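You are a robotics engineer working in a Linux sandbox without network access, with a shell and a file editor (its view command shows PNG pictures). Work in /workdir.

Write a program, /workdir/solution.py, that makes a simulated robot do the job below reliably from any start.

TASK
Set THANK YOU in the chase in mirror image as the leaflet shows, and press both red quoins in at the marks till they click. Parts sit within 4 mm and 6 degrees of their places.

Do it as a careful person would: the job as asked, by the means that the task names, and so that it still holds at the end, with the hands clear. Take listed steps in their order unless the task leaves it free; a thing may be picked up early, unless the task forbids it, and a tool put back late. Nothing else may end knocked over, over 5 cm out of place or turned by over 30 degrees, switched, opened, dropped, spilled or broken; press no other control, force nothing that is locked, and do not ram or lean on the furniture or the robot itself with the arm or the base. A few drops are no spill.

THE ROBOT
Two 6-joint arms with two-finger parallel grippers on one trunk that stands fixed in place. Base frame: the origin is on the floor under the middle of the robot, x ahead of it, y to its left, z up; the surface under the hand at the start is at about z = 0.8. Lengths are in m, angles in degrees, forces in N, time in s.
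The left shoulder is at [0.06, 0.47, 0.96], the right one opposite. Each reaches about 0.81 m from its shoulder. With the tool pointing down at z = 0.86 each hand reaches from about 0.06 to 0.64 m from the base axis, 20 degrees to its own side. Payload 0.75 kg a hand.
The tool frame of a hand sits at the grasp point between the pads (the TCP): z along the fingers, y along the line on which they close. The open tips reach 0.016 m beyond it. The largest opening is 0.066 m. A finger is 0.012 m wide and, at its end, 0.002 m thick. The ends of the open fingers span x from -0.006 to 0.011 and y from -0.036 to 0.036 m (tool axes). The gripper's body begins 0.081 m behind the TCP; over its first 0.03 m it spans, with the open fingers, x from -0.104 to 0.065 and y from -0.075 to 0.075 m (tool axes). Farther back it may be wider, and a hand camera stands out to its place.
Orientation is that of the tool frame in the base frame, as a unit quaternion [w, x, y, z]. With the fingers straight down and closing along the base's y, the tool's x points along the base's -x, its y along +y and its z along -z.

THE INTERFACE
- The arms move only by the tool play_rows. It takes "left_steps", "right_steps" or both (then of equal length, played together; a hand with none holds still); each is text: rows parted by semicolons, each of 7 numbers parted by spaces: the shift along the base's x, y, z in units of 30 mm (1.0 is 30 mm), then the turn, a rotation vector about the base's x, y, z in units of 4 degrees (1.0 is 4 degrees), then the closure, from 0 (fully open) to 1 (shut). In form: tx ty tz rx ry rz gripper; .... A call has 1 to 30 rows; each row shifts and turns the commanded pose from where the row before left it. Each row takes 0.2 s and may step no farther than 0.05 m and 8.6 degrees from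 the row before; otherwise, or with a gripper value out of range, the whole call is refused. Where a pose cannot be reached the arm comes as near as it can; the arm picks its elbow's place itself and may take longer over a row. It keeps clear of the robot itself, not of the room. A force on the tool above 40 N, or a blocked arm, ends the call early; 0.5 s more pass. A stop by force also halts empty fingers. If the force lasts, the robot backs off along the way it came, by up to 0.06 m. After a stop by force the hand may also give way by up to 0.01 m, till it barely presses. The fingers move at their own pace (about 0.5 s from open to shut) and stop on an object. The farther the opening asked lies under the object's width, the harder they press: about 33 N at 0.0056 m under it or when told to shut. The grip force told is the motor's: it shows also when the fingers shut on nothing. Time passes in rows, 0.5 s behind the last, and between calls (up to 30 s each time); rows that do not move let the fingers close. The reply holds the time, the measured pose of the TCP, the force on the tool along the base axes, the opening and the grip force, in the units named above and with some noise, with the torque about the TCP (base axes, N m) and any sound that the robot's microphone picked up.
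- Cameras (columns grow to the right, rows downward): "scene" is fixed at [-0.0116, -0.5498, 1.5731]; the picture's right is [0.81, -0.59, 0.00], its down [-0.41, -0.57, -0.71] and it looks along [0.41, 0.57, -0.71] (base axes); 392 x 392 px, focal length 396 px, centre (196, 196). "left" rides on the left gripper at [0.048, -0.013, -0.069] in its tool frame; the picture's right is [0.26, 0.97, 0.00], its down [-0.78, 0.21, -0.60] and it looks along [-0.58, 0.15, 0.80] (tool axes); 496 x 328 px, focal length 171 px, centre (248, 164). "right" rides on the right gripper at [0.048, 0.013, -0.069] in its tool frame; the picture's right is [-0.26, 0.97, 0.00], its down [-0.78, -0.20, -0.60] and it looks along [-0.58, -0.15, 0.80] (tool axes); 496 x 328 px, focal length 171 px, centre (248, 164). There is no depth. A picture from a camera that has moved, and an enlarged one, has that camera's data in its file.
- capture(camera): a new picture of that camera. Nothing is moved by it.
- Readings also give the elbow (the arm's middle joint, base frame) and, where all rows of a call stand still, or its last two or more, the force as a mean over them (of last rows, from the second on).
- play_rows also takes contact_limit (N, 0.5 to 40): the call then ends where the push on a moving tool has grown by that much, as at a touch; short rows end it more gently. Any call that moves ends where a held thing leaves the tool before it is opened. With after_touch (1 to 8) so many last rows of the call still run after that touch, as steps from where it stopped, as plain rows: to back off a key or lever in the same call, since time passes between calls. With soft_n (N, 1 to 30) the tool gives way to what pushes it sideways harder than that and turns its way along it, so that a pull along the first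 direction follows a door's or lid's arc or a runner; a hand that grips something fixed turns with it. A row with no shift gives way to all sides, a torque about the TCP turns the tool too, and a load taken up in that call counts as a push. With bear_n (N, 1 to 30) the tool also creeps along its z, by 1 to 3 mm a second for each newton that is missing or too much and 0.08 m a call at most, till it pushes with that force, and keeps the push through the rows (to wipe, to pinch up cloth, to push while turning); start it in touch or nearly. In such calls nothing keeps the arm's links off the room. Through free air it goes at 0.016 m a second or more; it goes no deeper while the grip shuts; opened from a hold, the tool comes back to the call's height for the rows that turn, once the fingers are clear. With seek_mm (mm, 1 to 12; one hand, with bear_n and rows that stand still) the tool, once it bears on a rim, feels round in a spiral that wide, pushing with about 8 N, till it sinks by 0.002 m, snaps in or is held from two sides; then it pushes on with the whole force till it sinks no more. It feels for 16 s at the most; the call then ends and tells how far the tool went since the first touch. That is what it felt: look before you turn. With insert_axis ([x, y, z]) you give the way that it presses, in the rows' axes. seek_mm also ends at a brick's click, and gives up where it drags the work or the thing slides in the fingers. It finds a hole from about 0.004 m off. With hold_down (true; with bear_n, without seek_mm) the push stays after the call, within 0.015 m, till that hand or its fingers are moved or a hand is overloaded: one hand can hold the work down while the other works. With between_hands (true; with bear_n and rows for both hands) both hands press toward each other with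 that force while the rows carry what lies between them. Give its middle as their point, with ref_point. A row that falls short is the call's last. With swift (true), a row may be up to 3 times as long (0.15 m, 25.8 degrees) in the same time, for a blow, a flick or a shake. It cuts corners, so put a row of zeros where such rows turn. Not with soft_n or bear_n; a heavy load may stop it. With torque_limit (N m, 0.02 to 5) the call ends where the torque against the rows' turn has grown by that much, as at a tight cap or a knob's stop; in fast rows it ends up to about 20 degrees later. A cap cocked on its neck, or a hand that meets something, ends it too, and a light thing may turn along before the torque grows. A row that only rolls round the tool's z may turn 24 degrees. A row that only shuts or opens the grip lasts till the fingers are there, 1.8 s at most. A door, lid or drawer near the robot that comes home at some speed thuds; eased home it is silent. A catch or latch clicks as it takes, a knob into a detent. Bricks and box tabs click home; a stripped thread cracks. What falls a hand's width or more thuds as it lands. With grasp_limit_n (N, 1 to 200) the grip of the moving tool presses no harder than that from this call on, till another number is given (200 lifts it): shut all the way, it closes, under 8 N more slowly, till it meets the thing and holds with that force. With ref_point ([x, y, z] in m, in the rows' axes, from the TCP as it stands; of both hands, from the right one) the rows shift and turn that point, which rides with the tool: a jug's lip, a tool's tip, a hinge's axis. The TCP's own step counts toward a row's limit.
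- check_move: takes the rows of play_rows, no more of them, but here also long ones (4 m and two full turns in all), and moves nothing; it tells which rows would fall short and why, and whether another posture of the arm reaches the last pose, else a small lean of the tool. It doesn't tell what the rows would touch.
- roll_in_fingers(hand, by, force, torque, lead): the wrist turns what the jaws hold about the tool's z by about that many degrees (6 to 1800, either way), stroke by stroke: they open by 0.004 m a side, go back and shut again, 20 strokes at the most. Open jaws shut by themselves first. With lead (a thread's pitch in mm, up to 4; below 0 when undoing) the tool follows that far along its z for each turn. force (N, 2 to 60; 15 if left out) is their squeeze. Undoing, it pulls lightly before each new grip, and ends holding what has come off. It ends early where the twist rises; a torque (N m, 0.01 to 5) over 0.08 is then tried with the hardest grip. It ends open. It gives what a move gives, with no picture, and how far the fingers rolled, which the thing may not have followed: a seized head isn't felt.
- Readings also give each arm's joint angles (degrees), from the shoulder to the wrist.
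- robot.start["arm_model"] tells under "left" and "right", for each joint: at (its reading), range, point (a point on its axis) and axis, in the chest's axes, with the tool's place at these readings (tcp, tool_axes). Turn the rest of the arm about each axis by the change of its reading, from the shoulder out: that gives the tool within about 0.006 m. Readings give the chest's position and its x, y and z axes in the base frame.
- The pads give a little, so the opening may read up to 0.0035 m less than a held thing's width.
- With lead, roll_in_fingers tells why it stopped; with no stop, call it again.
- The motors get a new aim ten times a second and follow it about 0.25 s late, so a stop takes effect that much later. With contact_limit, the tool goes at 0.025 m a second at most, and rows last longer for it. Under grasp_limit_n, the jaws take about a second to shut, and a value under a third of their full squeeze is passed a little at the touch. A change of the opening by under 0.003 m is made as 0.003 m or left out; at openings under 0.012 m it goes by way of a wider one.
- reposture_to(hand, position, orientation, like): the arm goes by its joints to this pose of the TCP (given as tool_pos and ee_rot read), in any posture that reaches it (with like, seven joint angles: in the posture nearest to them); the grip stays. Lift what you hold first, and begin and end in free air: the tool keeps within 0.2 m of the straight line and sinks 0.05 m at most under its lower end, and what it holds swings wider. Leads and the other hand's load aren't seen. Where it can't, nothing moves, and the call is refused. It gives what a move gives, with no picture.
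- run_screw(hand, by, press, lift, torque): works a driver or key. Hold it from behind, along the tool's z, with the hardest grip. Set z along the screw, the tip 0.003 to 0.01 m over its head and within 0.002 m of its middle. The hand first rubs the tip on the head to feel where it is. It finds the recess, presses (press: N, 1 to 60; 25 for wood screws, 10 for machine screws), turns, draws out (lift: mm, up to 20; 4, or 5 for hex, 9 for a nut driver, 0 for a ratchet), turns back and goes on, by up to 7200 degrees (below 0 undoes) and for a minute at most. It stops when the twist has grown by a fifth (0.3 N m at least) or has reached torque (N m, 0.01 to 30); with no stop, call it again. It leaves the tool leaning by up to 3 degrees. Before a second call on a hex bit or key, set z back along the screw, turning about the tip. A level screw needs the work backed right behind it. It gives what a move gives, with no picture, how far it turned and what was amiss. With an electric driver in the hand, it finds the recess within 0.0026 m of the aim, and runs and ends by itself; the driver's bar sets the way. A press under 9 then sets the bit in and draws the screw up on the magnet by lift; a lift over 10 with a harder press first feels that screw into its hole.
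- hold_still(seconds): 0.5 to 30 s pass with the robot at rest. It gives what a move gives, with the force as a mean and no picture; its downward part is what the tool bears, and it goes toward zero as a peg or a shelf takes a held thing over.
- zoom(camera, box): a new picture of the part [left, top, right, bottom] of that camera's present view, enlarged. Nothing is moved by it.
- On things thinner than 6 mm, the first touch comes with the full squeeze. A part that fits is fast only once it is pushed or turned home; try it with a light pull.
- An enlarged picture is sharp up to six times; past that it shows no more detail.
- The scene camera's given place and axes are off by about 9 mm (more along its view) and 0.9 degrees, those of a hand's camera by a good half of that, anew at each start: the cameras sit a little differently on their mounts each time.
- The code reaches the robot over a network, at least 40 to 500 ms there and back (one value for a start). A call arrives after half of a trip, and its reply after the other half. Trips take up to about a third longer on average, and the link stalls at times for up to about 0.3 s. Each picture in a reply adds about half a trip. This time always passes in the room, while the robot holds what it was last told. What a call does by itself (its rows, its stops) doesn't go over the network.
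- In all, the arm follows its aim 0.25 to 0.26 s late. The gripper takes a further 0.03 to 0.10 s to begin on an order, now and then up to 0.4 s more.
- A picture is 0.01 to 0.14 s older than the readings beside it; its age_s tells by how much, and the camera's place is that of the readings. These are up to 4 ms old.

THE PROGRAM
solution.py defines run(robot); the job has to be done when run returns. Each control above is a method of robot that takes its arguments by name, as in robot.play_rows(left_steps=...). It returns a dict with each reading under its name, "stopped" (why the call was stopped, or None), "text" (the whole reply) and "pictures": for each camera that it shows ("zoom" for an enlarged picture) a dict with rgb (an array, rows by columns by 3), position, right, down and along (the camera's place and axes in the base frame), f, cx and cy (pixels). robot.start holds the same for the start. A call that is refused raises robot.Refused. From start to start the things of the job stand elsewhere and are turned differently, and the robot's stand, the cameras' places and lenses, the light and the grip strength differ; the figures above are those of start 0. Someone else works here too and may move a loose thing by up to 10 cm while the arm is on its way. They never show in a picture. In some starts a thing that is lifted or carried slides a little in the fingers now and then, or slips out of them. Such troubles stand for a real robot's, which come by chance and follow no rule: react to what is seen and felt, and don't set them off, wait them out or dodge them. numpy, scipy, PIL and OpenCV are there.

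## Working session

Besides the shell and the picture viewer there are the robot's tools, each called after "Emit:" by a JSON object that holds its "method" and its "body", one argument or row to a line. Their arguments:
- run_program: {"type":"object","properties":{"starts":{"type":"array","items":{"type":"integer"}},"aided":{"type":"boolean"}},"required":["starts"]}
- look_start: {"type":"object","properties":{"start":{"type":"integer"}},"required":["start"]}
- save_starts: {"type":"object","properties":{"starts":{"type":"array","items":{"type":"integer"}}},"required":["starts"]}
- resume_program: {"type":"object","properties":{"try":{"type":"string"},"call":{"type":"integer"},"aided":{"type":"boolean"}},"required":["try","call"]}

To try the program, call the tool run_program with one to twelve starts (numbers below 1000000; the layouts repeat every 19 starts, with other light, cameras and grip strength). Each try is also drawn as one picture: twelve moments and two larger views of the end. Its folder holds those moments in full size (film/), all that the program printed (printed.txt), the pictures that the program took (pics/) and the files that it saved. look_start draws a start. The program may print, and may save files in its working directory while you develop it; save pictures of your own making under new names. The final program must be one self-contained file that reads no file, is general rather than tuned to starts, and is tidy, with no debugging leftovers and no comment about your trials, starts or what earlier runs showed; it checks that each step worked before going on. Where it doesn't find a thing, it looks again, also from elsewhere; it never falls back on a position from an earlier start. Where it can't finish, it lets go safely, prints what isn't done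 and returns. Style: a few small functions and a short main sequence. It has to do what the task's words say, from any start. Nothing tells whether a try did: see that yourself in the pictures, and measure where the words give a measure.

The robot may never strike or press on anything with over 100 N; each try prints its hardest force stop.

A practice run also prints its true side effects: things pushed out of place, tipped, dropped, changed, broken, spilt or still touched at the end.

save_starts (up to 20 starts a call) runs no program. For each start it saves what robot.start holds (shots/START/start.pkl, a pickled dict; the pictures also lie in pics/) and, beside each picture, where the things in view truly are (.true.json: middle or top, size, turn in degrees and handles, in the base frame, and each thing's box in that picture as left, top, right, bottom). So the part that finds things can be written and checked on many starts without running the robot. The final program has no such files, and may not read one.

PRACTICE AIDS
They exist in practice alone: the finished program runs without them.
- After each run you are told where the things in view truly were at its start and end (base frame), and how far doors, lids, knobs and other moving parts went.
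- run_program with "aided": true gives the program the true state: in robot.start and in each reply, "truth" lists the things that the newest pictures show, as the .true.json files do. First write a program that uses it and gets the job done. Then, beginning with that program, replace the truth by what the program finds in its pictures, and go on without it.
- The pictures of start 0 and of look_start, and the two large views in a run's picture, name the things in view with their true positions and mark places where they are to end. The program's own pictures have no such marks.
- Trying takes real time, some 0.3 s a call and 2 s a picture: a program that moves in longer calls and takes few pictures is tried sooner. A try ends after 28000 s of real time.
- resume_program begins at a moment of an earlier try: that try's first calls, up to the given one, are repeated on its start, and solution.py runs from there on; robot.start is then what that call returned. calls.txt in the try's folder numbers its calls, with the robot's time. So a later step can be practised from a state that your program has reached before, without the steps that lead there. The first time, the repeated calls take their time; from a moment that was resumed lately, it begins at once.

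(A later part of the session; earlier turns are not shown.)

```bash
cd /workdir && cat src/geo.py src/shapes.py src/vision.py
```

```text
import collections
import copy
import functools
import itertools

import cv2
import numpy as np
from numpy.linalg import inv, norm
from scipy.optimize import linear_sum_assignment
from scipy.spatial.transform import Rotation
from scipy.special import expit

MM, DEG = 1e-3, np.pi / 180
TABLE, MAT = 0.8, 0.808
RNG = np.random.default_rng(0)


# ---------------------------------------------------------------- poses

def frame(R=np.eye(3), p=(0, 0, 0)):
    """Pose(s) from rotation matrices and positions."""
    R, p = np.asarray(R), np.asarray(p)
    M = np.zeros(np.broadcast_shapes(R.shape[:-2], p.shape[:-1]) + (4, 4))
    M[..., :3, :3], M[..., :3, 3], M[..., 3, 3] = R, p, 1
    return M


def shift(x=0, y=0, z=0):
    return frame(p=(x, y, z))


def turn(axis, angle):
    """Pose(s) turned about "x", "y" or "z"."""
    i, j = {"x": (1, 2), "y": (2, 0), "z": (0, 1)}[axis]
    M = np.tile(np.eye(4), np.shape(angle) + (1, 1))
    M[..., i, i] = M[..., j, j] = np.cos(angle)
    M[..., j, i], M[..., i, j] = np.sin(angle), -np.sin(angle)
    return M


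def twist(x):
    """Pose(s) from a shift and a rotation vector."""
    return frame(Rotation.from_rotvec(x[..., 3:]).as_matrix(), x[..., :3])


def untwist(M):
    return np.concatenate([M[..., :3, 3], Rotation.from_matrix(M[..., :3, :3]).as_rotvec()], -1)


def apply(M, points):
    return points @ np.swapaxes(M[..., :3, :3], -1, -2) + M[..., None, :3, 3]


def corners(lo, hi):
    return np.array(list(itertools.product(*zip(lo, hi))))
from geo import *  #DEVIMPORT


# ---------------------------------------------------------------- what the things look like

def arc(x, y, radius, start, end):
    return [(x + radius * np.cos(a), y + radius * np.sin(a)) for a in np.linspace(start, end, 9) * DEG]


def mirrored(half):
    return half + [(-x, y) for x, y in half[::-1]]


def rectangle(x, y, a, b):
    return [(x - a, y - b), (x + a, y - b), (x + a, y + b), (x - a, y + b)]


GLYPHS = {  # block width and the outlines on its face, in mm
    "T": (25, [mirrored([(2.7, -15.1), (2.7, 9.7), (10.5, 9.7), (10.5, 15.1)])]),
    "H": (26, [mirrored([(5.6, -2.8), (5.6, -15.1), (11.1, -15.1), (11.1, 15.1), (5.6, 15.1), (5.6, 2.8)])]),
    "A": (28, [mirrored([(5, -9.3), (6.9, -15.1), (12.2, -15.1), (3.4, 15.1)]), [(0, 6.9), (3.5, -4), (-3.5, -4)]]),
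    "N": (27, [[(-11.6, 15.1), (-6.1, 15.1), (-6.1, -5.2), (5.5, 15.1), (11.6, 15.1),
                (11.6, -15.1), (6.1, -15.1), (6.1, 5.2), (-5.5, -15.1), (-11.6, -15.1)]]),
    "K": (26, [[(11.1, 15.1), (11.1, -15.1), (5.5, -15.1), (5.5, -5.9), (2, -1.8), (-5.1, -15.1),
                (-11.1, -15.1), (-1.7, 3), (-11.1, 15.1), (-3.9, 15.1), (5.5, 3), (5.5, 15.1)]]),
    "Y": (27, [mirrored([(2.8, -15.1), (2.8, -2.4), (11.7, 15.1), (5.6, 15.1), (0.1, 4.2)])]),
    "O": (27, [arc(0, 3.55, r, 0, 180) + arc(0, -3.55, r, 180, 360) for r in (11.6, 6.1)]),
    "U": (26, [[(-11.1, 15.1)] + arc(0, -4, 11.1, 180, 360) + [(11.1, 15.1), (5.6, 15.1)]
               + arc(0, -4, 5.6, 360, 180) + [(-5.6, 15.1)]]),
    "heart": (26, [mirrored([(0.1, -11.5)] + arc(5.5, 4.05, 5.65, -37, 168))]),
}
COLOUR_BOUNDS = {  # soft planes in the logarithms of red/green, green/blue and brightness
    "wood": [(38, -3, -1.8, -5.5), (-42, 48, 1.9, -2.7), (-4, -28, 0.3, 23)],
    "ink": [(58, -56, -4, 4.3), (-26, -40, -0.5, 16.6), (-27, 44, -0.1, 3.1)],
    "red": [(23, -26, 0.9, -3.5), (-1, 44, 2.1, 4)],
    "brown": [(64, -62, -3.9, 3.8), (-45, 21, 1.1, 12.2), (16, 42, 3.8, -4.4)],
    "pale": [(68, 10, 7, -2.1), (-40, -37, -6.1, 17.2), (-46, 50, 3.6, -2.1), (25, -31, -0.2, 6.9)],
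    "blue": [(-26, 32, 2.2, 8.3), (-1, -40, -1.5, -4.3)],
    "iron": [(30, 0, 0, 4), (-30, 0, 0, 4), (0, 25, 0, 5.5), (0, -25, 0, 5.5), (0, 0, -8, 2)],
    "table": [(40, 0, 0, -1), (-20, 20, 0, 4), (0, 15, 2, -1)],
    "paper": [(-40, -40, 0, 7), (0, 0, 10, -4)],
    "mat": [(-100, 0, 0, -1), (0, 50, 0, 1)],
    "steel": [(0, 0, 0, 0.3)],
}
COLOURS = [*COLOUR_BOUNDS, "type"]  # type is wood, ink or red


class Shape:
    """A rigid thing as boxes, with points sampled on its edges and on its faces (sizes given in mm)."""

    def __init__(self, step):
        self.step, self.boxes = step, []
        self.edges = np.zeros((0, 4, 3))  # place, direction, the normals of both faces
        self.skin = np.zeros((0, 2, 3))  # place, normal
        self.colour = np.zeros(0, int)

    def edge(self, a, b, normal, other):
        a, b = np.array(a, float), np.array(b, float)
        count = int(norm(b - a) / self.step + 0.6)
        rows = [[(a + (b - a) * (i + 0.5) / count) * MM, (b - a) / norm(b - a), normal, other] for i in range(count)]
        self.edges = np.concatenate([self.edges, np.reshape(rows, (-1, 4, 3))])

    def face(self, lo, hi, normal, colour, step):
        counts = np.maximum(np.round(abs(np.array(hi) - lo) / step), 1)
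        grid = itertools.product(*[a + (b - a) * (np.arange(n) + 0.5) / n for a, b, n in zip(lo, hi, counts)])
        rows = np.array([[np.array(p) * MM, normal] for p in grid])
        self.skin = np.concatenate([self.skin, rows])
        self.colour = np.r_[self.colour, [COLOURS.index(colour)] * len(rows)]

    def box(self, lo, hi, colour, top=1.2):
        ends, axes = np.array([lo, hi], float), np.eye(3)
        self.boxes.append(ends * MM)
        for i, a in itertools.product(range(3), (0, 1)):
            side, j = ends.copy(), (i + 1) % 3
            side[:, i] = ends[a, i]
            self.face(*side, axes[i] * (2 * a - 1), colour, self.step * (top if (i, a) == (2, 1) else 2))
            for b in (0, 1):
                side[:, j] = ends[b, j]
                self.edge(*side, axes[i] * (2 * a - 1), axes[j] * (2 * b - 1))
        return self

    def hull(self):
        return np.concatenate([corners(*box) for box in self.boxes])

    def size(self):
        return np.ptp(self.hull, axis=0)

    def middle(self):
        return (self.hull.min(0) + self.hull.max(0)) / 2

    def lever(self):
        """The shifts and turns that move the thing's outline by about one unit."""
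        squares = self.edges[:, 0].var(0)
        return np.r_[1, 1, 1, 0.8 / np.sqrt(squares.sum() - squares)]

    def pattern(self, outlines, z, colour):
        """Outlines drawn on the top face."""
        up, depth = (0, 0, 1), np.full(len(self.skin), -99.0)
        for outline in outlines:
            for a, b in zip(outline, outline[1:] + outline[:1]):
                self.edge((*a, z), (*b, z), up, up)
            inside = np.array([cv2.pointPolygonTest(np.float32(outline), tuple(p / MM), True) for p in self.skin[:, 0, :2]])
            depth = np.minimum(abs(depth), abs(inside)) * np.where((depth > 0) ^ (inside > 0), 1, -1)
        top = self.skin[:, 1, 2] > 0.5
        self.colour[top & (depth > 0)], self.skin[top, 0, 2] = COLOURS.index(colour), z * MM
        plain = ~top | (abs(depth) > 0.9)
        self.skin, self.colour = self.skin[plain], self.colour[plain]
        return self


BODY, FLOOR = 20.5, 8


def solid(length, width, height, colour, step, top=1.2):
    return Shape(step).box((-length / 2, -width / 2, 0), (length / 2, width / 2, height), colour, top)


def chase_shape():
    shape, up = Shape(7), (0, 0, 1)
    for lo, hi in [((-92, -89.5), (92, -77.5)), ((-92, 77.5), (92, 89.5)),
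                   ((-92, -77.5), (-80, 77.5)), ((80, -77.5), (92, 77.5))]:
        shape.boxes.append(np.array([(*lo, 0), (*hi, 18)]) * MM)
        shape.face((*lo, 18), (*hi, 18), up, "iron", 6)
    shape.boxes.append(np.array([(-80, -77.5, 0), (80, 77.5, FLOOR)]) * MM)
    for x in (-34, 34):
        shape.face((x - 20, -85.5, 18), (x + 20, -81.5, 18), up, "iron", 2.7)
    shape.pattern([rectangle(x, -83.5, 20, 3) for x in (-34, 34)], 18, "red")
    for outline, foot, way in [(rectangle(0, 0, 92, 89.5), 0, 1), (rectangle(0, 0, 80, 77.5), FLOOR, -1)]:
        for a, b in zip(np.array(outline), np.roll(outline, -1, 0)):
            out = way * np.cross([*(b - a), 0], up) / norm(b - a)
            shape.edge((*a, 18), (*b, 18), up, up)
            shape.edge((*a, foot), (*b, foot), out, out)
            for z, normal in [(0, 4 * out), (18, -4 * out)] * (way > 0):  # the table beside the frame
                shape.face((*a, z) + 3 * out, (*b, z) + 3 * out, normal, "table", 5)
    return shape


def leaflet_shape():
    """The lower part of the leaflet's face, with its foot along x."""
    shape, up = Shape(8), (0, 0, 1)
    shape.boxes.append(np.array([(-225, 0, -120), (225, 300, 0)]) * MM)
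    shape.face((-205, 2, 0), (205, 26, 0), up, "paper", 12)
    shape.face((-205, -7, 4), (205, -7, 4), up, "table", 12)
    for a, b in [((-210, 0), (210, 0)), ((-210, 0), (-210, 90)), ((210, 0), (210, 90))]:
        shape.edge((*a, 0), (*b, 0), up, up)
    return shape


def fingers_shape():
    """The outline of the open fingers as their camera sees it, in the tool's axes."""
    shape, seen = Shape(3), (0.45, 0, -0.9)
    for side in (-1, 1):
        for ends in [((8.5, 35.3, 15), (14.3, 48.5, -14)), ((7.4, 33.2, 16), (-0.4, 33.2, 16)), ((-1.8, 33.3, 15), (-12, 36, -14))]:
            shape.edge(*np.multiply(ends, (1, side, 1)), seen, seen)
        shape.face((0, side * 34, -10), (7, side * 34, 13), seen, "iron", 3)
    shape.boxes.append(np.array([(-12, -48, -14), (14, 48, 16)]) * MM)
    return shape


SHAPES = {name: solid(width, 34, BODY, "wood", 3, 0.9).pattern(outlines, 22.5, "red" if name == "heart" else "ink")
          for name, (width, outlines) in GLYPHS.items()}
SHAPES.update(
    side=solid(154, 13, 18, "brown", 4.5), spacer=solid(132, 10, 18, "pale", 4.5), blue=solid(132, 13, 18, "blue", 4.5),
    border=solid(132, 13, BODY, "wood", 4.5, 0.6).pattern(
        [[(x - 4.8, 0), (x, -4.8), (x + 4.8, 0), (x, 4.8)] for x in range(-60, 61, 12)], 22.3, "ink"),
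    quoin=solid(50, 14.5, 15.3, "steel", 3).box((-14.7, -5.4, 15.3), (14.7, 5.4, 34.3), "red"),
    block=solid(26.5, 34, 21, "type", 3), stick=solid(132, 13, 21, "type", 4.5),
    mat=solid(206, 321, 8, "mat", 10), clutter=solid(200, 400, 75, "type", 50),
    chase=chase_shape(), leaflet=leaflet_shape(), fingers=fingers_shape())
from shapes import *  #DEVIMPORT


# ---------------------------------------------------------------- matching shapes to pictures

def ramp(x, zero, one):
    return np.clip((x - zero) / (one - zero), 0, 1)


def colour_maps(log):
    """How well each pixel fits each of COLOURS, from -1 to 1."""
    red, green, blue = np.moveaxis(log, -1, 0)
    tones = np.stack([red - green, green - blue, green - 4.5, np.ones_like(red)])
    maps = [expit(np.tensordot(np.float32(planes), tones, 1)).prod(0) for planes in COLOUR_BOUNDS.values()]
    return np.stack(maps + [np.max(maps[:3], 0)], -1) * 2 - 1


def hidden(eye, points, boxes, margin=0.3 * MM):
    """Which points have one of the boxes between them and the eye."""
    ray = points - eye
    ray[abs(ray) < 1e-9] = 1e-9
    ends = (np.array(boxes)[:, :, None] + [[[margin]], [[-margin]]] - eye) / ray
    enter, leave = ends.min(1).max(-1), ends.max(1).min(-1)
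    return ((enter < leave) & (enter < 1) & (leave > 0)).any(0)


class View:
    """A picture, its camera's pose and the evidence for edges and colours in it."""

    def __init__(self, picture, camera, free=None, balance=0):
        self.camera, self.f = camera, picture["f"]
        self.rgb = picture["rgb"]  #DEV
        self.centre = np.array([picture["cx"], picture["cy"]]) - 0.5
        self.image = cv2.GaussianBlur(np.float32(picture["rgb"]), (0, 0), 0.8) + 12
        self.log = np.log(self.image) - np.float32(balance)
        self.free = np.ones(self.log.shape[:2], np.float32) if free is None else free
        self.blurred = {}

    def evidence(self, blur):
        """Per pixel: the edges' doubled angle as a vector, whether the view is free, and the colours."""
        level = round(2 * np.log2(max(blur, 0.7)))
        if None not in self.blurred:
            dx, dy = (cv2.Sobel(self.log, cv2.CV_32F, *d) / 8 for d in ((1, 0), (0, 1)))
            xx, xy, yy = (dx * dx).mean(2), (dx * dy).mean(2), (dy * dy).mean(2)
            peak = cv2.dilate(xx + yy, np.ones((3, 3))) + 0.015 ** 2
            maps = np.dstack([(yy - xx) / peak, -2 * xy / peak, np.ones_like(xx), colour_maps(self.log)])
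            self.blurred[None] = maps * self.free[..., None]
        if level not in self.blurred:
            sigma = 2 ** (level / 2)
            maps = cv2.GaussianBlur(self.blurred[None], (0, 0), sigma)
            maps[..., :2] *= np.hypot(1, sigma / 1.1)
            maps[..., :2] /= np.maximum(norm(maps[..., :2], axis=2, keepdims=True), 1)
            self.blurred[level] = np.pad(maps, ((1, 1), (1, 1), (0, 0)))
        return self.blurred[level]

    def pixels(self, points):
        return self.f * points[..., :2] / np.maximum(points[..., 2:], MM) + self.centre

    def project(self, poses, points):
        """Columns, rows and depths of the points for each pose."""
        K = np.array([[self.f, 0, self.centre[0]], [0, self.f, self.centre[1]], [0, 0, 1]])
        P = np.float32(K @ (inv(self.camera) @ poses)[:, :3]).reshape(-1, 4)
        u, v, depth = (P @ np.float32(np.c_[points, np.ones(len(points))].T)).reshape(len(poses), 3, -1).swapaxes(0, 1)
        depth = np.maximum(depth, np.float32(MM))
        return u / depth, v / depth, depth

    def facing(self, poses, points, normals):
        """The cosine between each normal and the way to the camera."""
        eye = np.float32(np.einsum("kij,ki->kj", poses[:, :3, :3], self.camera[:3, 3] - poses[:, :3, 3]))
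        return (eye @ np.float32(normals.T) - np.float32((points * normals).sum(1))) / norm(eye, axis=1, keepdims=True)

    def score(self, shape, poses, blur, every=1):
        """For each pose: the summed evidence of edges, the edges in view, and the same for colours."""
        maps = self.evidence(blur * self.f / np.median(norm(poses[:, :3, 3] - self.camera[:3, 3], axis=1)))
        height, width, depth = maps.shape
        flat = maps.ravel()

        def index(u, v):
            return (np.int32(np.clip(v + 1.5, 0, height - 1)) * width + np.int32(np.clip(u + 1.5, 0, width - 1))) * depth

        P, D, A, B = shape.edges[::every].swapaxes(0, 1)
        (u, v, z), (u2, v2, _) = self.project(poses, P), self.project(poses, P + D * MM)
        du, dv, at = u2 - u, v2 - v, index(u, v)
        length = np.sqrt(du * du + dv * dv) + 1e-6
        a, b = self.facing(poses, P, A), self.facing(poses, P, B)
        weight = np.minimum(length * z / (self.f * MM), 1) * (np.maximum(a, b) > 0)
        weight *= np.where(np.minimum(a, b) > 0, np.minimum(np.minimum(a, b) * 4, 1), 1)
        along = (flat[at] * (du * du - dv * dv) + flat[at + 1] * 2 * du * dv) / length ** 2
        S, N = shape.skin[::every].swapaxes(0, 1)
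        spot, area = index(*self.project(poses, S)[:2]), np.clip(self.facing(poses, S, N), 0, 1)
        return every * np.array([(weight * along).sum(1), (weight * flat[at + 2]).sum(1),
                                 (area * flat[spot + 3 + shape.colour[::every]]).sum(1), (area * flat[spot + 2]).sum(1)])

    def sample(self, image, uv):
        uv = np.float32(uv)
        return cv2.remap(image, uv[..., 0], uv[..., 1], cv2.INTER_LINEAR, borderMode=cv2.BORDER_CONSTANT)

    def nearest_edges(self, uv, normal, reach):
        """How far along each normal the picture has an edge, and how strong it is."""
        steps = np.arange(-reach - 1, reach + 1.01, 0.5)
        line = uv[:, None] + steps[:, None] * normal[:, None]
        sideways = normal[:, None, ::-1] * [1, -1]
        profile = sum(self.sample(self.image, line + k * sideways) for k in (-1.5, 0, 1.5)) + 1
        slope = norm((profile[:, 2:] - profile[:, :-2]) / profile.mean(1, keepdims=True), axis=2)
        before, here, after, steps = slope[:, :-2], slope[:, 1:-1], slope[:, 2:], steps[2:-2]
        free = self.sample(self.free, line) > 0.99
        strength = norm(np.log(profile[:, 3:-1] / profile[:, 1:-3]), axis=2) * (free[:, :-4] & free[:, 4:])
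        worth = (here >= before) * (here > after) * np.minimum(strength, 0.12) * np.exp(-(steps / reach) ** 2)
        best = np.arange(len(uv)), worth.argmax(1)
        bend = np.minimum(before[best] - 2 * here[best] + after[best], -1e-6)
        return steps[best[1]] + 0.25 * ((before[best] - after[best]) / bend).clip(-1, 1), strength[best] * (worth[best] > 0)

    def matches(self, shape, pose, reach):
        """The shape's visible edge points with the picture's lines near them, as rows of linear equations."""
        M = inv(self.camera) @ pose
        eye, (P, D, A, B) = inv(M)[:3, 3], shape.edges.swapaxes(0, 1)
        a, b = (((eye - P) * N).sum(1) / norm(eye - P, axis=1) for N in (A, B))
        ok = (np.maximum(a, b) > 0) & (abs(np.minimum(a, b)) > 0.1) & (apply(M, P)[:, 2] > 0.02)
        ok[np.argmax(a)] = True
        P, D = P[ok], D[ok]
        seen = apply(M, P)
        uv, scale = self.pixels(seen), self.f / max(np.median(seen[:, 2]), 0.02)
        normal = (self.pixels(apply(M, P + D * MM)) - uv)[:, ::-1] * [1, -1]
        normal /= norm(normal, axis=1, keepdims=True) + 1e-9
        reach = np.clip(round(reach * scale), 2, 12)
        error, strength = self.nearest_edges(uv, normal, reach)
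        slope = np.c_[normal, -(normal * (uv - self.centre)).sum(1) / self.f] * self.f / np.maximum(seen[:, 2:], MM)
        slope, noise = slope @ M[:3, :3], max(1, self.f / 300)
        return np.c_[slope, np.cross(P, slope), error, ramp(strength, 0.015, 0.05) / noise ** 2, np.full(len(P), reach / 3)]


def merit(views, shape, poses, blur, every=1):
    edge, edges, colour, skin = sum(view.score(shape, poses, blur, every) for view in views)
    return edge - 0.25 * edges + 0.5 * (colour - 0.15 * skin)


def jiggled(shape, poses, spread, count):
    """Random poses round each of the given ones, which come first."""
    x = RNG.normal(size=(len(poses), count, 6)) * spread * (np.arange(count) > 0)[:, None]
    return poses[:, None] @ shift(*shape.middle) @ twist(x.reshape(-1, 6)).reshape(-1, count, 4, 4) @ shift(*-shape.middle)


def climb(views, shape, poses, blurs, count=40, every=3, free=1, cost=lambda poses: 0):
    """Random search from each pose, coarse to fine."""
    for blur in np.array(blurs) * MM:
        tries = jiggled(shape, poses, 0.7 * blur * shape.lever * free, count)
        flat = tries.reshape(-1, 4, 4)
        merits = np.concatenate([merit(views, shape, part, blur, every) - cost(part) for part in np.array_split(flat, len(flat) // 1000 + 1)])
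        merits = merits.reshape(-1, count)
        poses = tries[np.arange(len(poses)), merits.argmax(1)]
    return poses, merits.max(1)


def refine(views, shape, pose, sigma, reaches=(2, 1.5, 1), centre=None):
    """The pose that fits the edges best, held to the first one (or centre) by sigma, and how firmly the edges fix it."""
    start, prior = pose if centre is None else centre, np.diag(np.asarray(sigma) ** -2.0)
    for reach in reaches:
        rows = np.concatenate([view.matches(shape, pose, reach * MM) for view in views])
        J, (error, trust, scale), x = rows[:, :6], rows[:, 6:].T, np.zeros(6)
        for _ in range(5):
            weighted = J.T * trust / (1 + ((error - J @ x) / scale) ** 2) ** 2
            x = np.linalg.solve(weighted @ J + prior, weighted @ error - prior @ untwist(inv(start) @ pose))
        pose = pose @ twist(x)
    return pose, weighted @ J
```

```bash
cd /workdir && cat src/find.py src/arm.py
```

```text
from vision import *  #DEVIMPORT


# ---------------------------------------------------------------- finding loose parts

class Thing:
    """Something on the table; its readings hold a (merit, pose) for each kind that it might be."""

    def __init__(self, kind, pose, readings=None):
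        self.kind, self.pose, self.readings = kind, pose, readings

    @property
    def shape(self):
        return SHAPES[self.kind]

    @property
    def middle(self):
        return middles(self.shape, self.pose)


QUARTERS = frame(Rotation.create_group("O").as_matrix())


def lowest(shape, poses):
    return apply(poses, shape.hull)[..., 2].min(-1)


def middles(shape, poses):
    return apply(poses, shape.middle[None])[..., 0, :]


def seated(shape, poses, height):
    poses = poses.copy()
    poses[..., 2, 3] += height - lowest(shape, poses)
    return poses


def distinct(shape, poses, merits, count, apart):
    """The best poses that stand apart from each other."""
    order, places, kept = np.argsort(-merits)[:2000], middles(shape, poses), []
    while len(order) and len(kept) < count:
        kept.append(order[0])
        order = order[norm(((places[order] - places[order[0]]) @ poses[order[0], :3, :3]) / apart, axis=1) > 1]
    return poses[kept]


def oddness(shape, poses):
    """The price of poses in which a part leans, floats, is sunk in the table or stands on its face."""
    afloat = np.maximum(abs(lowest(shape, poses) - 0.804) / MM - 6, 0)
    leaning = np.minimum((1 - abs(poses[:, 2, :3]).max(1)) / 0.004, 1)
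    return 3 * afloat ** 2 + 8 * leaning + 200 * (poses[:, 2, 2] < -0.4)


def levelled(shape, poses):
    """The poses turned about the part's middle to lie flat on their lowest face."""
    R = poses[:, :3, :3]
    axis = R[np.arange(len(R)), :, abs(R[:, 2]).argmax(1)]
    spin = np.cross(axis * np.sign(axis[:, 2:]), (0, 0, 1))
    spin *= (np.arccos(abs(axis[:, 2]).clip(0, 1)) / (norm(spin, axis=1) + 1e-9))[:, None]
    return frame(Rotation.from_rotvec(spin).as_matrix() @ R, middles(shape, poses)) @ shift(*-shape.middle)


def hunt(views, shape, poses, count, cost=oddness):
    """Whittles many guesses down to the best few, improving them on the way."""
    for blur, every, tries, keep in [(2.8, 5, 1, 60), (2.8, 5, 12, 20), (2, 4, 20, 8), (2, 3, 30, 4), (1.4, 2, 40, 2), (1, 2, 40, 1)]:
        poses, merits = climb(views, shape, poses, [blur], tries, every, cost=lambda poses: cost(shape, poses))
        poses, merits = poses[np.argsort(-merits)], -np.sort(-merits)
        cells, seen = np.round(middles(shape, poses[:20000])[:, :2] / 0.02), collections.Counter()
        ranks = np.array([seen.update([cell]) or seen[cell] for cell in map(tuple, cells)])
        poses = poses[np.flatnonzero(ranks <= keep * (1 if count > 2 else 99))[:keep * count]]
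    return np.array([refine(views, shape, pose, 3 * MM * shape.lever)[0] for pose in poses])


def resting(shape, spots, count):
    """Random poses of a part that stands, lies or leans over one of the spots."""
    rests = QUARTERS[(abs(QUARTERS[:, 2, :3]) @ shape.size < 0.04) & (QUARTERS[:, 2, 2] > -0.5)]
    odds = 1 + 3 * rests[:, 2, 2].round()
    poses = turn("z", RNG.uniform(0, 2 * np.pi, count)) @ RNG.choice(rests, count, p=odds / odds.sum()) @ shift(*-shape.middle)
    poses = jiggled(shape, poses, RNG.uniform(0, 3 * MM, (count, 1, 1)) * shape.lever * (RNG.random((count, 1, 1)) < 0.6), 2)[:, 1]
    poses[:, :2, 3] += RNG.choice(spots, count) + RNG.uniform(-2 * MM, 2 * MM, (count, 2))
    return seated(shape, poses, RNG.uniform(TABLE, MAT + MM, count))


def colour_share(views, colour, points):
    """In what share of the views each point shows that colour."""
    shown, seen = sum(view.sample(view.evidence(3)[1:-1, 1:-1, [3 + COLOURS.index(colour), 2]],
                                  view.pixels(apply(inv(view.camera), points))[None])[0] for view in views).T
    return (shown + seen) / (2 * seen + 0.6)


def support(views, shape, pose, blur=MM):
    """Which share of the shape's edges in view the pictures show, how well the colours fit, and the edges in view."""
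    edge, edges, colour, skin = sum(view.score(shape, pose[None], blur) for view in views)[:, 0]
    return edge / (edges + 5), colour / (skin + 5), edges


def seeing(views, shape, pose):
    return [view for view in views if view.score(shape, pose[None], 2 * MM, 3)[1, 0] > 5] or views


def likes(kind):
    """The kinds that a part of this kind might be taken for."""
    return list(GLYPHS) if kind in GLYPHS else [kind]


def reread(views, kinds, shape, pose):
    """A found thing read as each of the kinds, with any of its faces up."""
    views, readings = seeing(views, shape, pose), {}
    sites = np.r_[pose[None], levelled(shape, pose[None])]
    if shape.size[0] > 0.1:
        sites = (sites[:, None] @ frame(p=np.outer(range(-12, 13, 6), (MM, 0, 0)))).reshape(-1, 4, 4)
    for kind in kinds:
        new = SHAPES[kind]
        cost = functools.partial(oddness, new)
        poses = (sites[:, None] @ shift(*shape.middle) @ QUARTERS @ shift(*-new.middle)).reshape(-1, 4, 4)
        poses = poses[np.argsort(cost(poses) - merit(views, new, poses, 2.8 * MM, 2))[:max(12, 60 // len(kinds))]]
        poses, merits = climb(views, new, poses, (2, 2, 1.4), 20, 2, cost=cost)
        poses = climb(views, new, poses[np.argsort(-merits)[:max(2, 8 // len(kinds))]], (1.4, 1, 1), 50, 1, cost=cost)[0]
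        poses = np.array([refine(views, new, pose, 3 * MM * new.lever)[0] for pose in poses])
        merits = merit(views, new, poses, MM) - cost(poses)
        readings[kind] = merits.max(), poses[merits.argmax()]
    kind = max(readings, key=lambda kind: readings[kind][0])
    return Thing(kind, readings[kind][1], readings)


def unhidden(view, thing, others):
    """The thing's shape without what is hidden in this view."""
    shape = copy.copy(thing.shape)
    points = apply(thing.pose, np.r_[shape.edges[:, 0], shape.skin[:, 0]])
    covered = [hidden((inv(t.pose) @ view.camera)[:3, 3], apply(inv(t.pose), points), t.shape.boxes) for t in [thing, *others]]
    edges, skin = np.split(~np.any(covered, 0), [len(shape.edges)])
    if edges.any() and skin.any():
        shape.lever, shape.edges, shape.skin, shape.colour = shape.lever, shape.edges[edges], shape.skin[skin], shape.colour[skin]
    return shape


def track(view, thing, others, sigma):
    """Follows a thing that is within about sigma of its known pose; gives the new pose and its support."""
    shape = unhidden(view, thing, others)

    def cost(poses):
        return ((untwist(inv(thing.pose) @ poses) / sigma) ** 2).sum(1)

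    free = np.minimum(sigma / shape.lever / (3 * MM), 1)
    poses = jiggled(shape, thing.pose[None], sigma, 600)[0]
    poses = poses[np.argsort(cost(poses) - merit([view], shape, poses, 2 * MM, 2))[:6]]
    poses = np.r_[thing.pose[None], climb([view], shape, poses, (2, 1.4, 1), 30, 2, free, cost)[0]]
    poses = np.array([refine([view], shape, pose, sigma, centre=thing.pose)[0] for pose in poses])
    pose = poses[np.argmin(cost(poses) - merit([view], shape, poses, 0.7 * MM))]
    note("track", thing.kind, untwist(inv(thing.pose) @ pose) / np.repeat([MM, DEG], 3), support([view], shape, pose))  #DEV
    record("track", kind=thing.kind, before=thing.pose, pose=pose, sigma=sigma, others=[(t.kind, t.pose) for t in others], support=support([view], shape, pose))  #DEV
    return pose, support([view], shape, pose)[0]


def distances(points, boxes):
    """From each point to the nearest box; below zero inside."""
    nearest = np.inf
    for lo, hi in boxes:
        out = np.maximum(lo - points, points - hi)
        nearest = np.minimum(nearest, norm(out.clip(0), axis=-1) + out.max(-1).clip(None, 0))
    return nearest


def overlap(thing, other):
    core = (thing.shape.skin[:, 0] + thing.shape.middle) / 2
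    return (distances(apply(inv(other.pose) @ thing.pose, np.r_[core, thing.shape.skin[:, 0]]), other.shape.boxes) < -MM).mean() > 0.04


def assign(things, wanted):
    """Gives out the wanted kinds among the things so that their readings fit best."""
    merits = np.array([[max(thing.readings.get(kind, [0])[0], 0) for kind in wanted] for thing in things]).reshape(-1, len(wanted))
    chosen = [(things[i], wanted[j]) for i, j in zip(*linear_sum_assignment(-merits)) if merits[i, j] > 0]
    for thing, kind in chosen:
        thing.kind, thing.pose = kind, thing.readings[kind][1]
    return [thing for thing, _ in chosen]


def find_parts(views, wanted, lo, hi, known):
    """Parts like the wanted kinds that the views show between lo and hi, beside the known things."""
    grid = np.mgrid[lo[0]:hi[0]:4 * MM, lo[1]:hi[1]:4 * MM, 0.818:0.819].reshape(3, -1).T
    for thing in known:
        grid = grid[distances(apply(inv(thing.pose), grid), thing.shape.boxes) > 3 * MM]
    things, families = [], collections.defaultdict(list)
    for kind in wanted:
        families["block" if kind in GLYPHS else "stick" if kind == "border" else kind].append(kind)
    for family, kinds in families.items():
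        shape, count = SHAPES[family], int(1.4 * len(kinds) + 3)
        shares = colour_share(views, "red" if family == "quoin" else COLOURS[shape.colour[0]], grid)
        spots = grid[np.argsort(-shares)[:400 + 110 * len(kinds)], :2]
        poses = hunt(views, shape, resting(shape, spots, 60000), 3 * count)
        merits = merit(views, shape, poses, MM) - oddness(shape, poses)
        things += [reread(views, likes(kinds[0]), shape, pose) for pose in distinct(shape, poses, merits, count, shape.size * 0.4)]
    found = []
    for thing in sorted(things, key=lambda thing: -thing.readings[thing.kind][0]):
        edges, colours, _ = support(views, thing.shape, thing.pose)
        if edges > 0.28 and colours > -0.1 and not any(overlap(thing, other) for other in known + found):
            found.append(thing)
    return found
from find import *  #DEVIMPORT


# ---------------------------------------------------------------- the arms

SHOULDERS = {"left": np.array([0.06, 0.47, 0.96]), "right": np.array([0.06, -0.47, 0.96])}
UPPER, BEND, FOREARM, HAND = np.hypot(0.06, 0.3), np.arctan2(0.06, 0.3), 0.3, 0.2
SLACK = np.array([0.12, 0.9, 0.35, 0.13, 0.15, 0.18]) * DEG  # how far friction holds each joint behind its aim
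OPEN, TIP = 66 * MM, np.array([3.5, 0, 16]) * MM
FINGER = [(16, -1.4, 8.4, 2), (1, -6.7, 11.4, 8.8), (-14, -12, 14.4, 15.5), (-39, -19, 19, 26), (-55, -22, 27, 30)]  # z, x, x, y
WIDE, NEAR = [0, 0, 496, 328], [93, 0, 403, 205]  # boxes of a hand camera's picture


def forward(q, shoulder):
    q = np.moveaxis(q, -1, 0)
    return (shift(*shoulder) @ turn("z", q[0]) @ turn("y", q[1]) @ shift(0.06, 0, 0.3) @ turn("y", q[2]) @ shift(z=FOREARM)
            @ turn("z", q[3]) @ turn("y", q[4]) @ turn("z", q[5]) @ shift(z=HAND))


def backward(M, shoulder):
    """Joint angles for tool poses; a pose out of reach gives a straight elbow."""
    x, y, z = np.moveaxis(M[..., :3, 3] - HAND * M[..., :3, 2] - shoulder, -1, 0)
    waist = np.arctan2(y, x)
    elbow = np.arccos(np.clip((x * x + y * y + z * z - UPPER ** 2 - FOREARM ** 2) / (2 * UPPER * FOREARM), -1, 1))
    pitch = np.arctan2(np.hypot(x, y), z) - np.arctan2(FOREARM * np.sin(elbow), UPPER + FOREARM * np.cos(elbow))
    W = turn("y", -pitch - elbow) @ turn("z", -waist) @ M
    return np.stack([waist, pitch - BEND, elbow + BEND, np.arctan2(W[..., 1, 2], W[..., 0, 2]),
                     np.arccos(np.clip(W[..., 2, 2], -1, 1)), np.arctan2(W[..., 2, 1], -W[..., 2, 0])], -1)


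def sag(q):
    """How far gravity holds each joint off its aim."""
    forearm = turn("y", q[1] + q[2]) @ turn("z", q[3])
    hand = (forearm @ turn("y", q[4]))[:3, 2]
    return DEG * np.array([0, -1.2 * np.sin(q[1]) - 0.43 * forearm[0, 2], -0.44 * forearm[0, 2] - 0.58 * hand[0],
                           0.4 * np.cross(forearm[:3, 2], hand)[2], 0.22 * np.cross(forearm[:3, 1], hand)[2], 0])


def camera_of(picture):
    axes = np.array([picture["right"], picture["down"], picture["along"]]).T
    return frame(Rotation.from_matrix(axes).as_matrix(), picture["position"])


class Arm:
    """One arm with its hand and camera. Poses given to it and by it are true ones, as far as it is calibrated."""

    def __init__(self, robot, name):
        self.robot, self.name, self.shoulder = robot, name, SHOULDERS[name]
        self.errors = np.zeros(12)  # of the joints' readings and of the camera's mount
        self.moves, self.balance, self.opening, self.held = 0, np.zeros(3), OPEN, None
        self.aim = self.read(robot.start)
        self.given_mount = inv(self.aim) @ camera_of(robot.start["pictures"][name])

    def read(self, reply):
        w, x, y, z = reply[self.name + "_ee_rot"]
        tool = frame(Rotation.from_quat([x, y, z, w]).as_matrix(), reply[self.name + "_tool_pos"])
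        self.q, self.width = backward(tool, self.shoulder), reply[self.name + "_width"]
        return tool

    @property
    def pose(self):
        return forward(self.q + self.errors[:6], self.shoulder)

    @property
    def mount(self):
        return self.given_mount @ twist(self.errors[6:])

    def joints(self, poses):
        return backward(poses, self.shoulder) - self.errors[:6]

    def strain(self, poses):
        """0 for an easy pose, 1 at the limit of what the arm can reach."""
        q = np.moveaxis(self.joints(poses), -1, 0) / DEG
        limits = [(abs(q[0]) - 70) / 30, (q[1] - 50) / 17, (-q[1] - 15) / 20, (65 - q[2]) / 26, (q[2] - 125) / 20,
                  (abs(q[3]) - 60) / 50, (q[4] - 105) / 16, (35 - q[4]) / 20, (abs(q[5]) - 150) / 17]
        return np.max(limits, 0).clip(0)

    def raised(self, pose, height):
        """The pose lifted to that height, and drawn toward the shoulder as far as reach demands."""
        inward = (self.shoulder - pose[:3, 3]) * (1, 1, 0)
        options = frame(p=np.linspace(0, 0.2, 41)[:, None] * inward + (0, 0, max(height - pose[2, 3], 0))) @ pose
        return options[np.argmin(self.strain(options).clip(1) + np.linspace(0, 0.1, 41))]

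    def play(self, aims):
        """Sends the joints through the aims; tells whether all of it ran."""
        rows, ok = [], True
        for pose in forward(np.array(aims), self.shoulder):
            move, spin = pose[:3, 3] - self.aim[:3, 3], untwist(pose @ inv(self.aim))[3:] / DEG
            count = int(max(norm(move) / 0.049, norm(spin) / 8.5)) + 1
            row = [*move / count / 0.03, *spin / count / 4, np.clip(1 - self.opening / OPEN, 0, 1)]
            rows, self.aim = rows + [" ".join(f"{x:.6f}" for x in row)] * count, pose
        while rows and ok:
            self.reply = self.robot.play_rows(**{self.name + "_steps": ";".join(rows[:30])})
            rows, tool = rows[30:], self.read(self.reply)
            ok = not self.reply["stopped"] and "out of reach" not in self.reply["text"]
        if not ok:
            note("stopped", self.name, self.reply["text"])  #DEV
            self.aim, self.moves = tool, 0
        return ok

    def move(self, *poses, pace=0.04, touch=False):
        """Goes through the poses at pace (m a row), leading each joint by its sag and friction."""
        aims, q = [], self.q
        for pose in poses:
            step = self.joints(pose) - q
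            length = max(norm(pose[:3, 3] - forward(q + self.errors[:6], self.shoulder)[:3, 3]),
                         0.3 * norm(untwist(inv(forward(q + self.errors[:6], self.shoulder)) @ pose)[3:]), 0.2 * abs(step).max())
            count, lead = int(length / pace) + 2, SLACK * np.sign(step) * (abs(step) > 0.03 * DEG)
            shares = np.minimum(np.arange(1, count + 1) / (count - 0.7), 1)
            aims += [q + 0.7 * lead] * (pace < 0.02) + [q + lead + share * step for share in shares]
            q = q + step
        ok = self.play([aim + sag(aim) for aim in aims + [aims[-1], q]])
        record("move", arm=self.name, goal=q, q=self.q, aim=q + sag(q), touch=touch, step=step, rows=len(aims))  #DEV
        if ok and not touch:  # the rows are relative: learn where the command truly stands
            self.moves += 1
            self.aim = forward(q + sag(q) + (self.q - q) * max(1 / self.moves, 0.3) * (lead != 0), self.shoulder)
        return ok

    def grip(self, opening):
        self.opening = opening
        self.play([backward(self.aim, self.shoulder)])

    def picture(self, box=NEAR):
        if box is WIDE:
            return self.robot.capture(camera=self.name)["pictures"][self.name]
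        return self.robot.zoom(camera=self.name, box=box)["pictures"]["zoom"]

    def angles(self, picture):
        return backward(camera_of(picture) @ inv(self.given_mount), self.shoulder)

    def view(self, picture, margin=2 * MM):
        """The picture with its true camera, and with the fingers masked."""
        view = View(picture, forward(self.angles(picture) + self.errors[:6], self.shoulder) @ self.mount, None, self.balance)
        for side, pair in itertools.product((-1, 1), zip(FINGER, FINGER[1:] + [(-75, -22, 27, 30)])):
            points = np.concatenate([corners((a, 0.1 * (16 - z), z), (b, y, z)) for z, a, b, y in pair]) * MM + (0, self.width / 2, 0)
            points = (points * (1, side, 1))[:, None] + corners([-margin] * 3, [margin] * 3)
            outline = np.clip(view.pixels(apply(inv(self.mount), points.reshape(-1, 3))), -9999, 9999)
            cv2.fillConvexPoly(view.free, cv2.convexHull(np.int32(outline)), 0)
        return view

    def look(self, box=NEAR):
        picture = self.picture(box)
        record("look", arm=self.name, picture=picture, errors=self.errors, mount=self.given_mount, width=self.width, balance=self.balance)  #DEV
        return self.view(picture, 1.2 * MM)
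```

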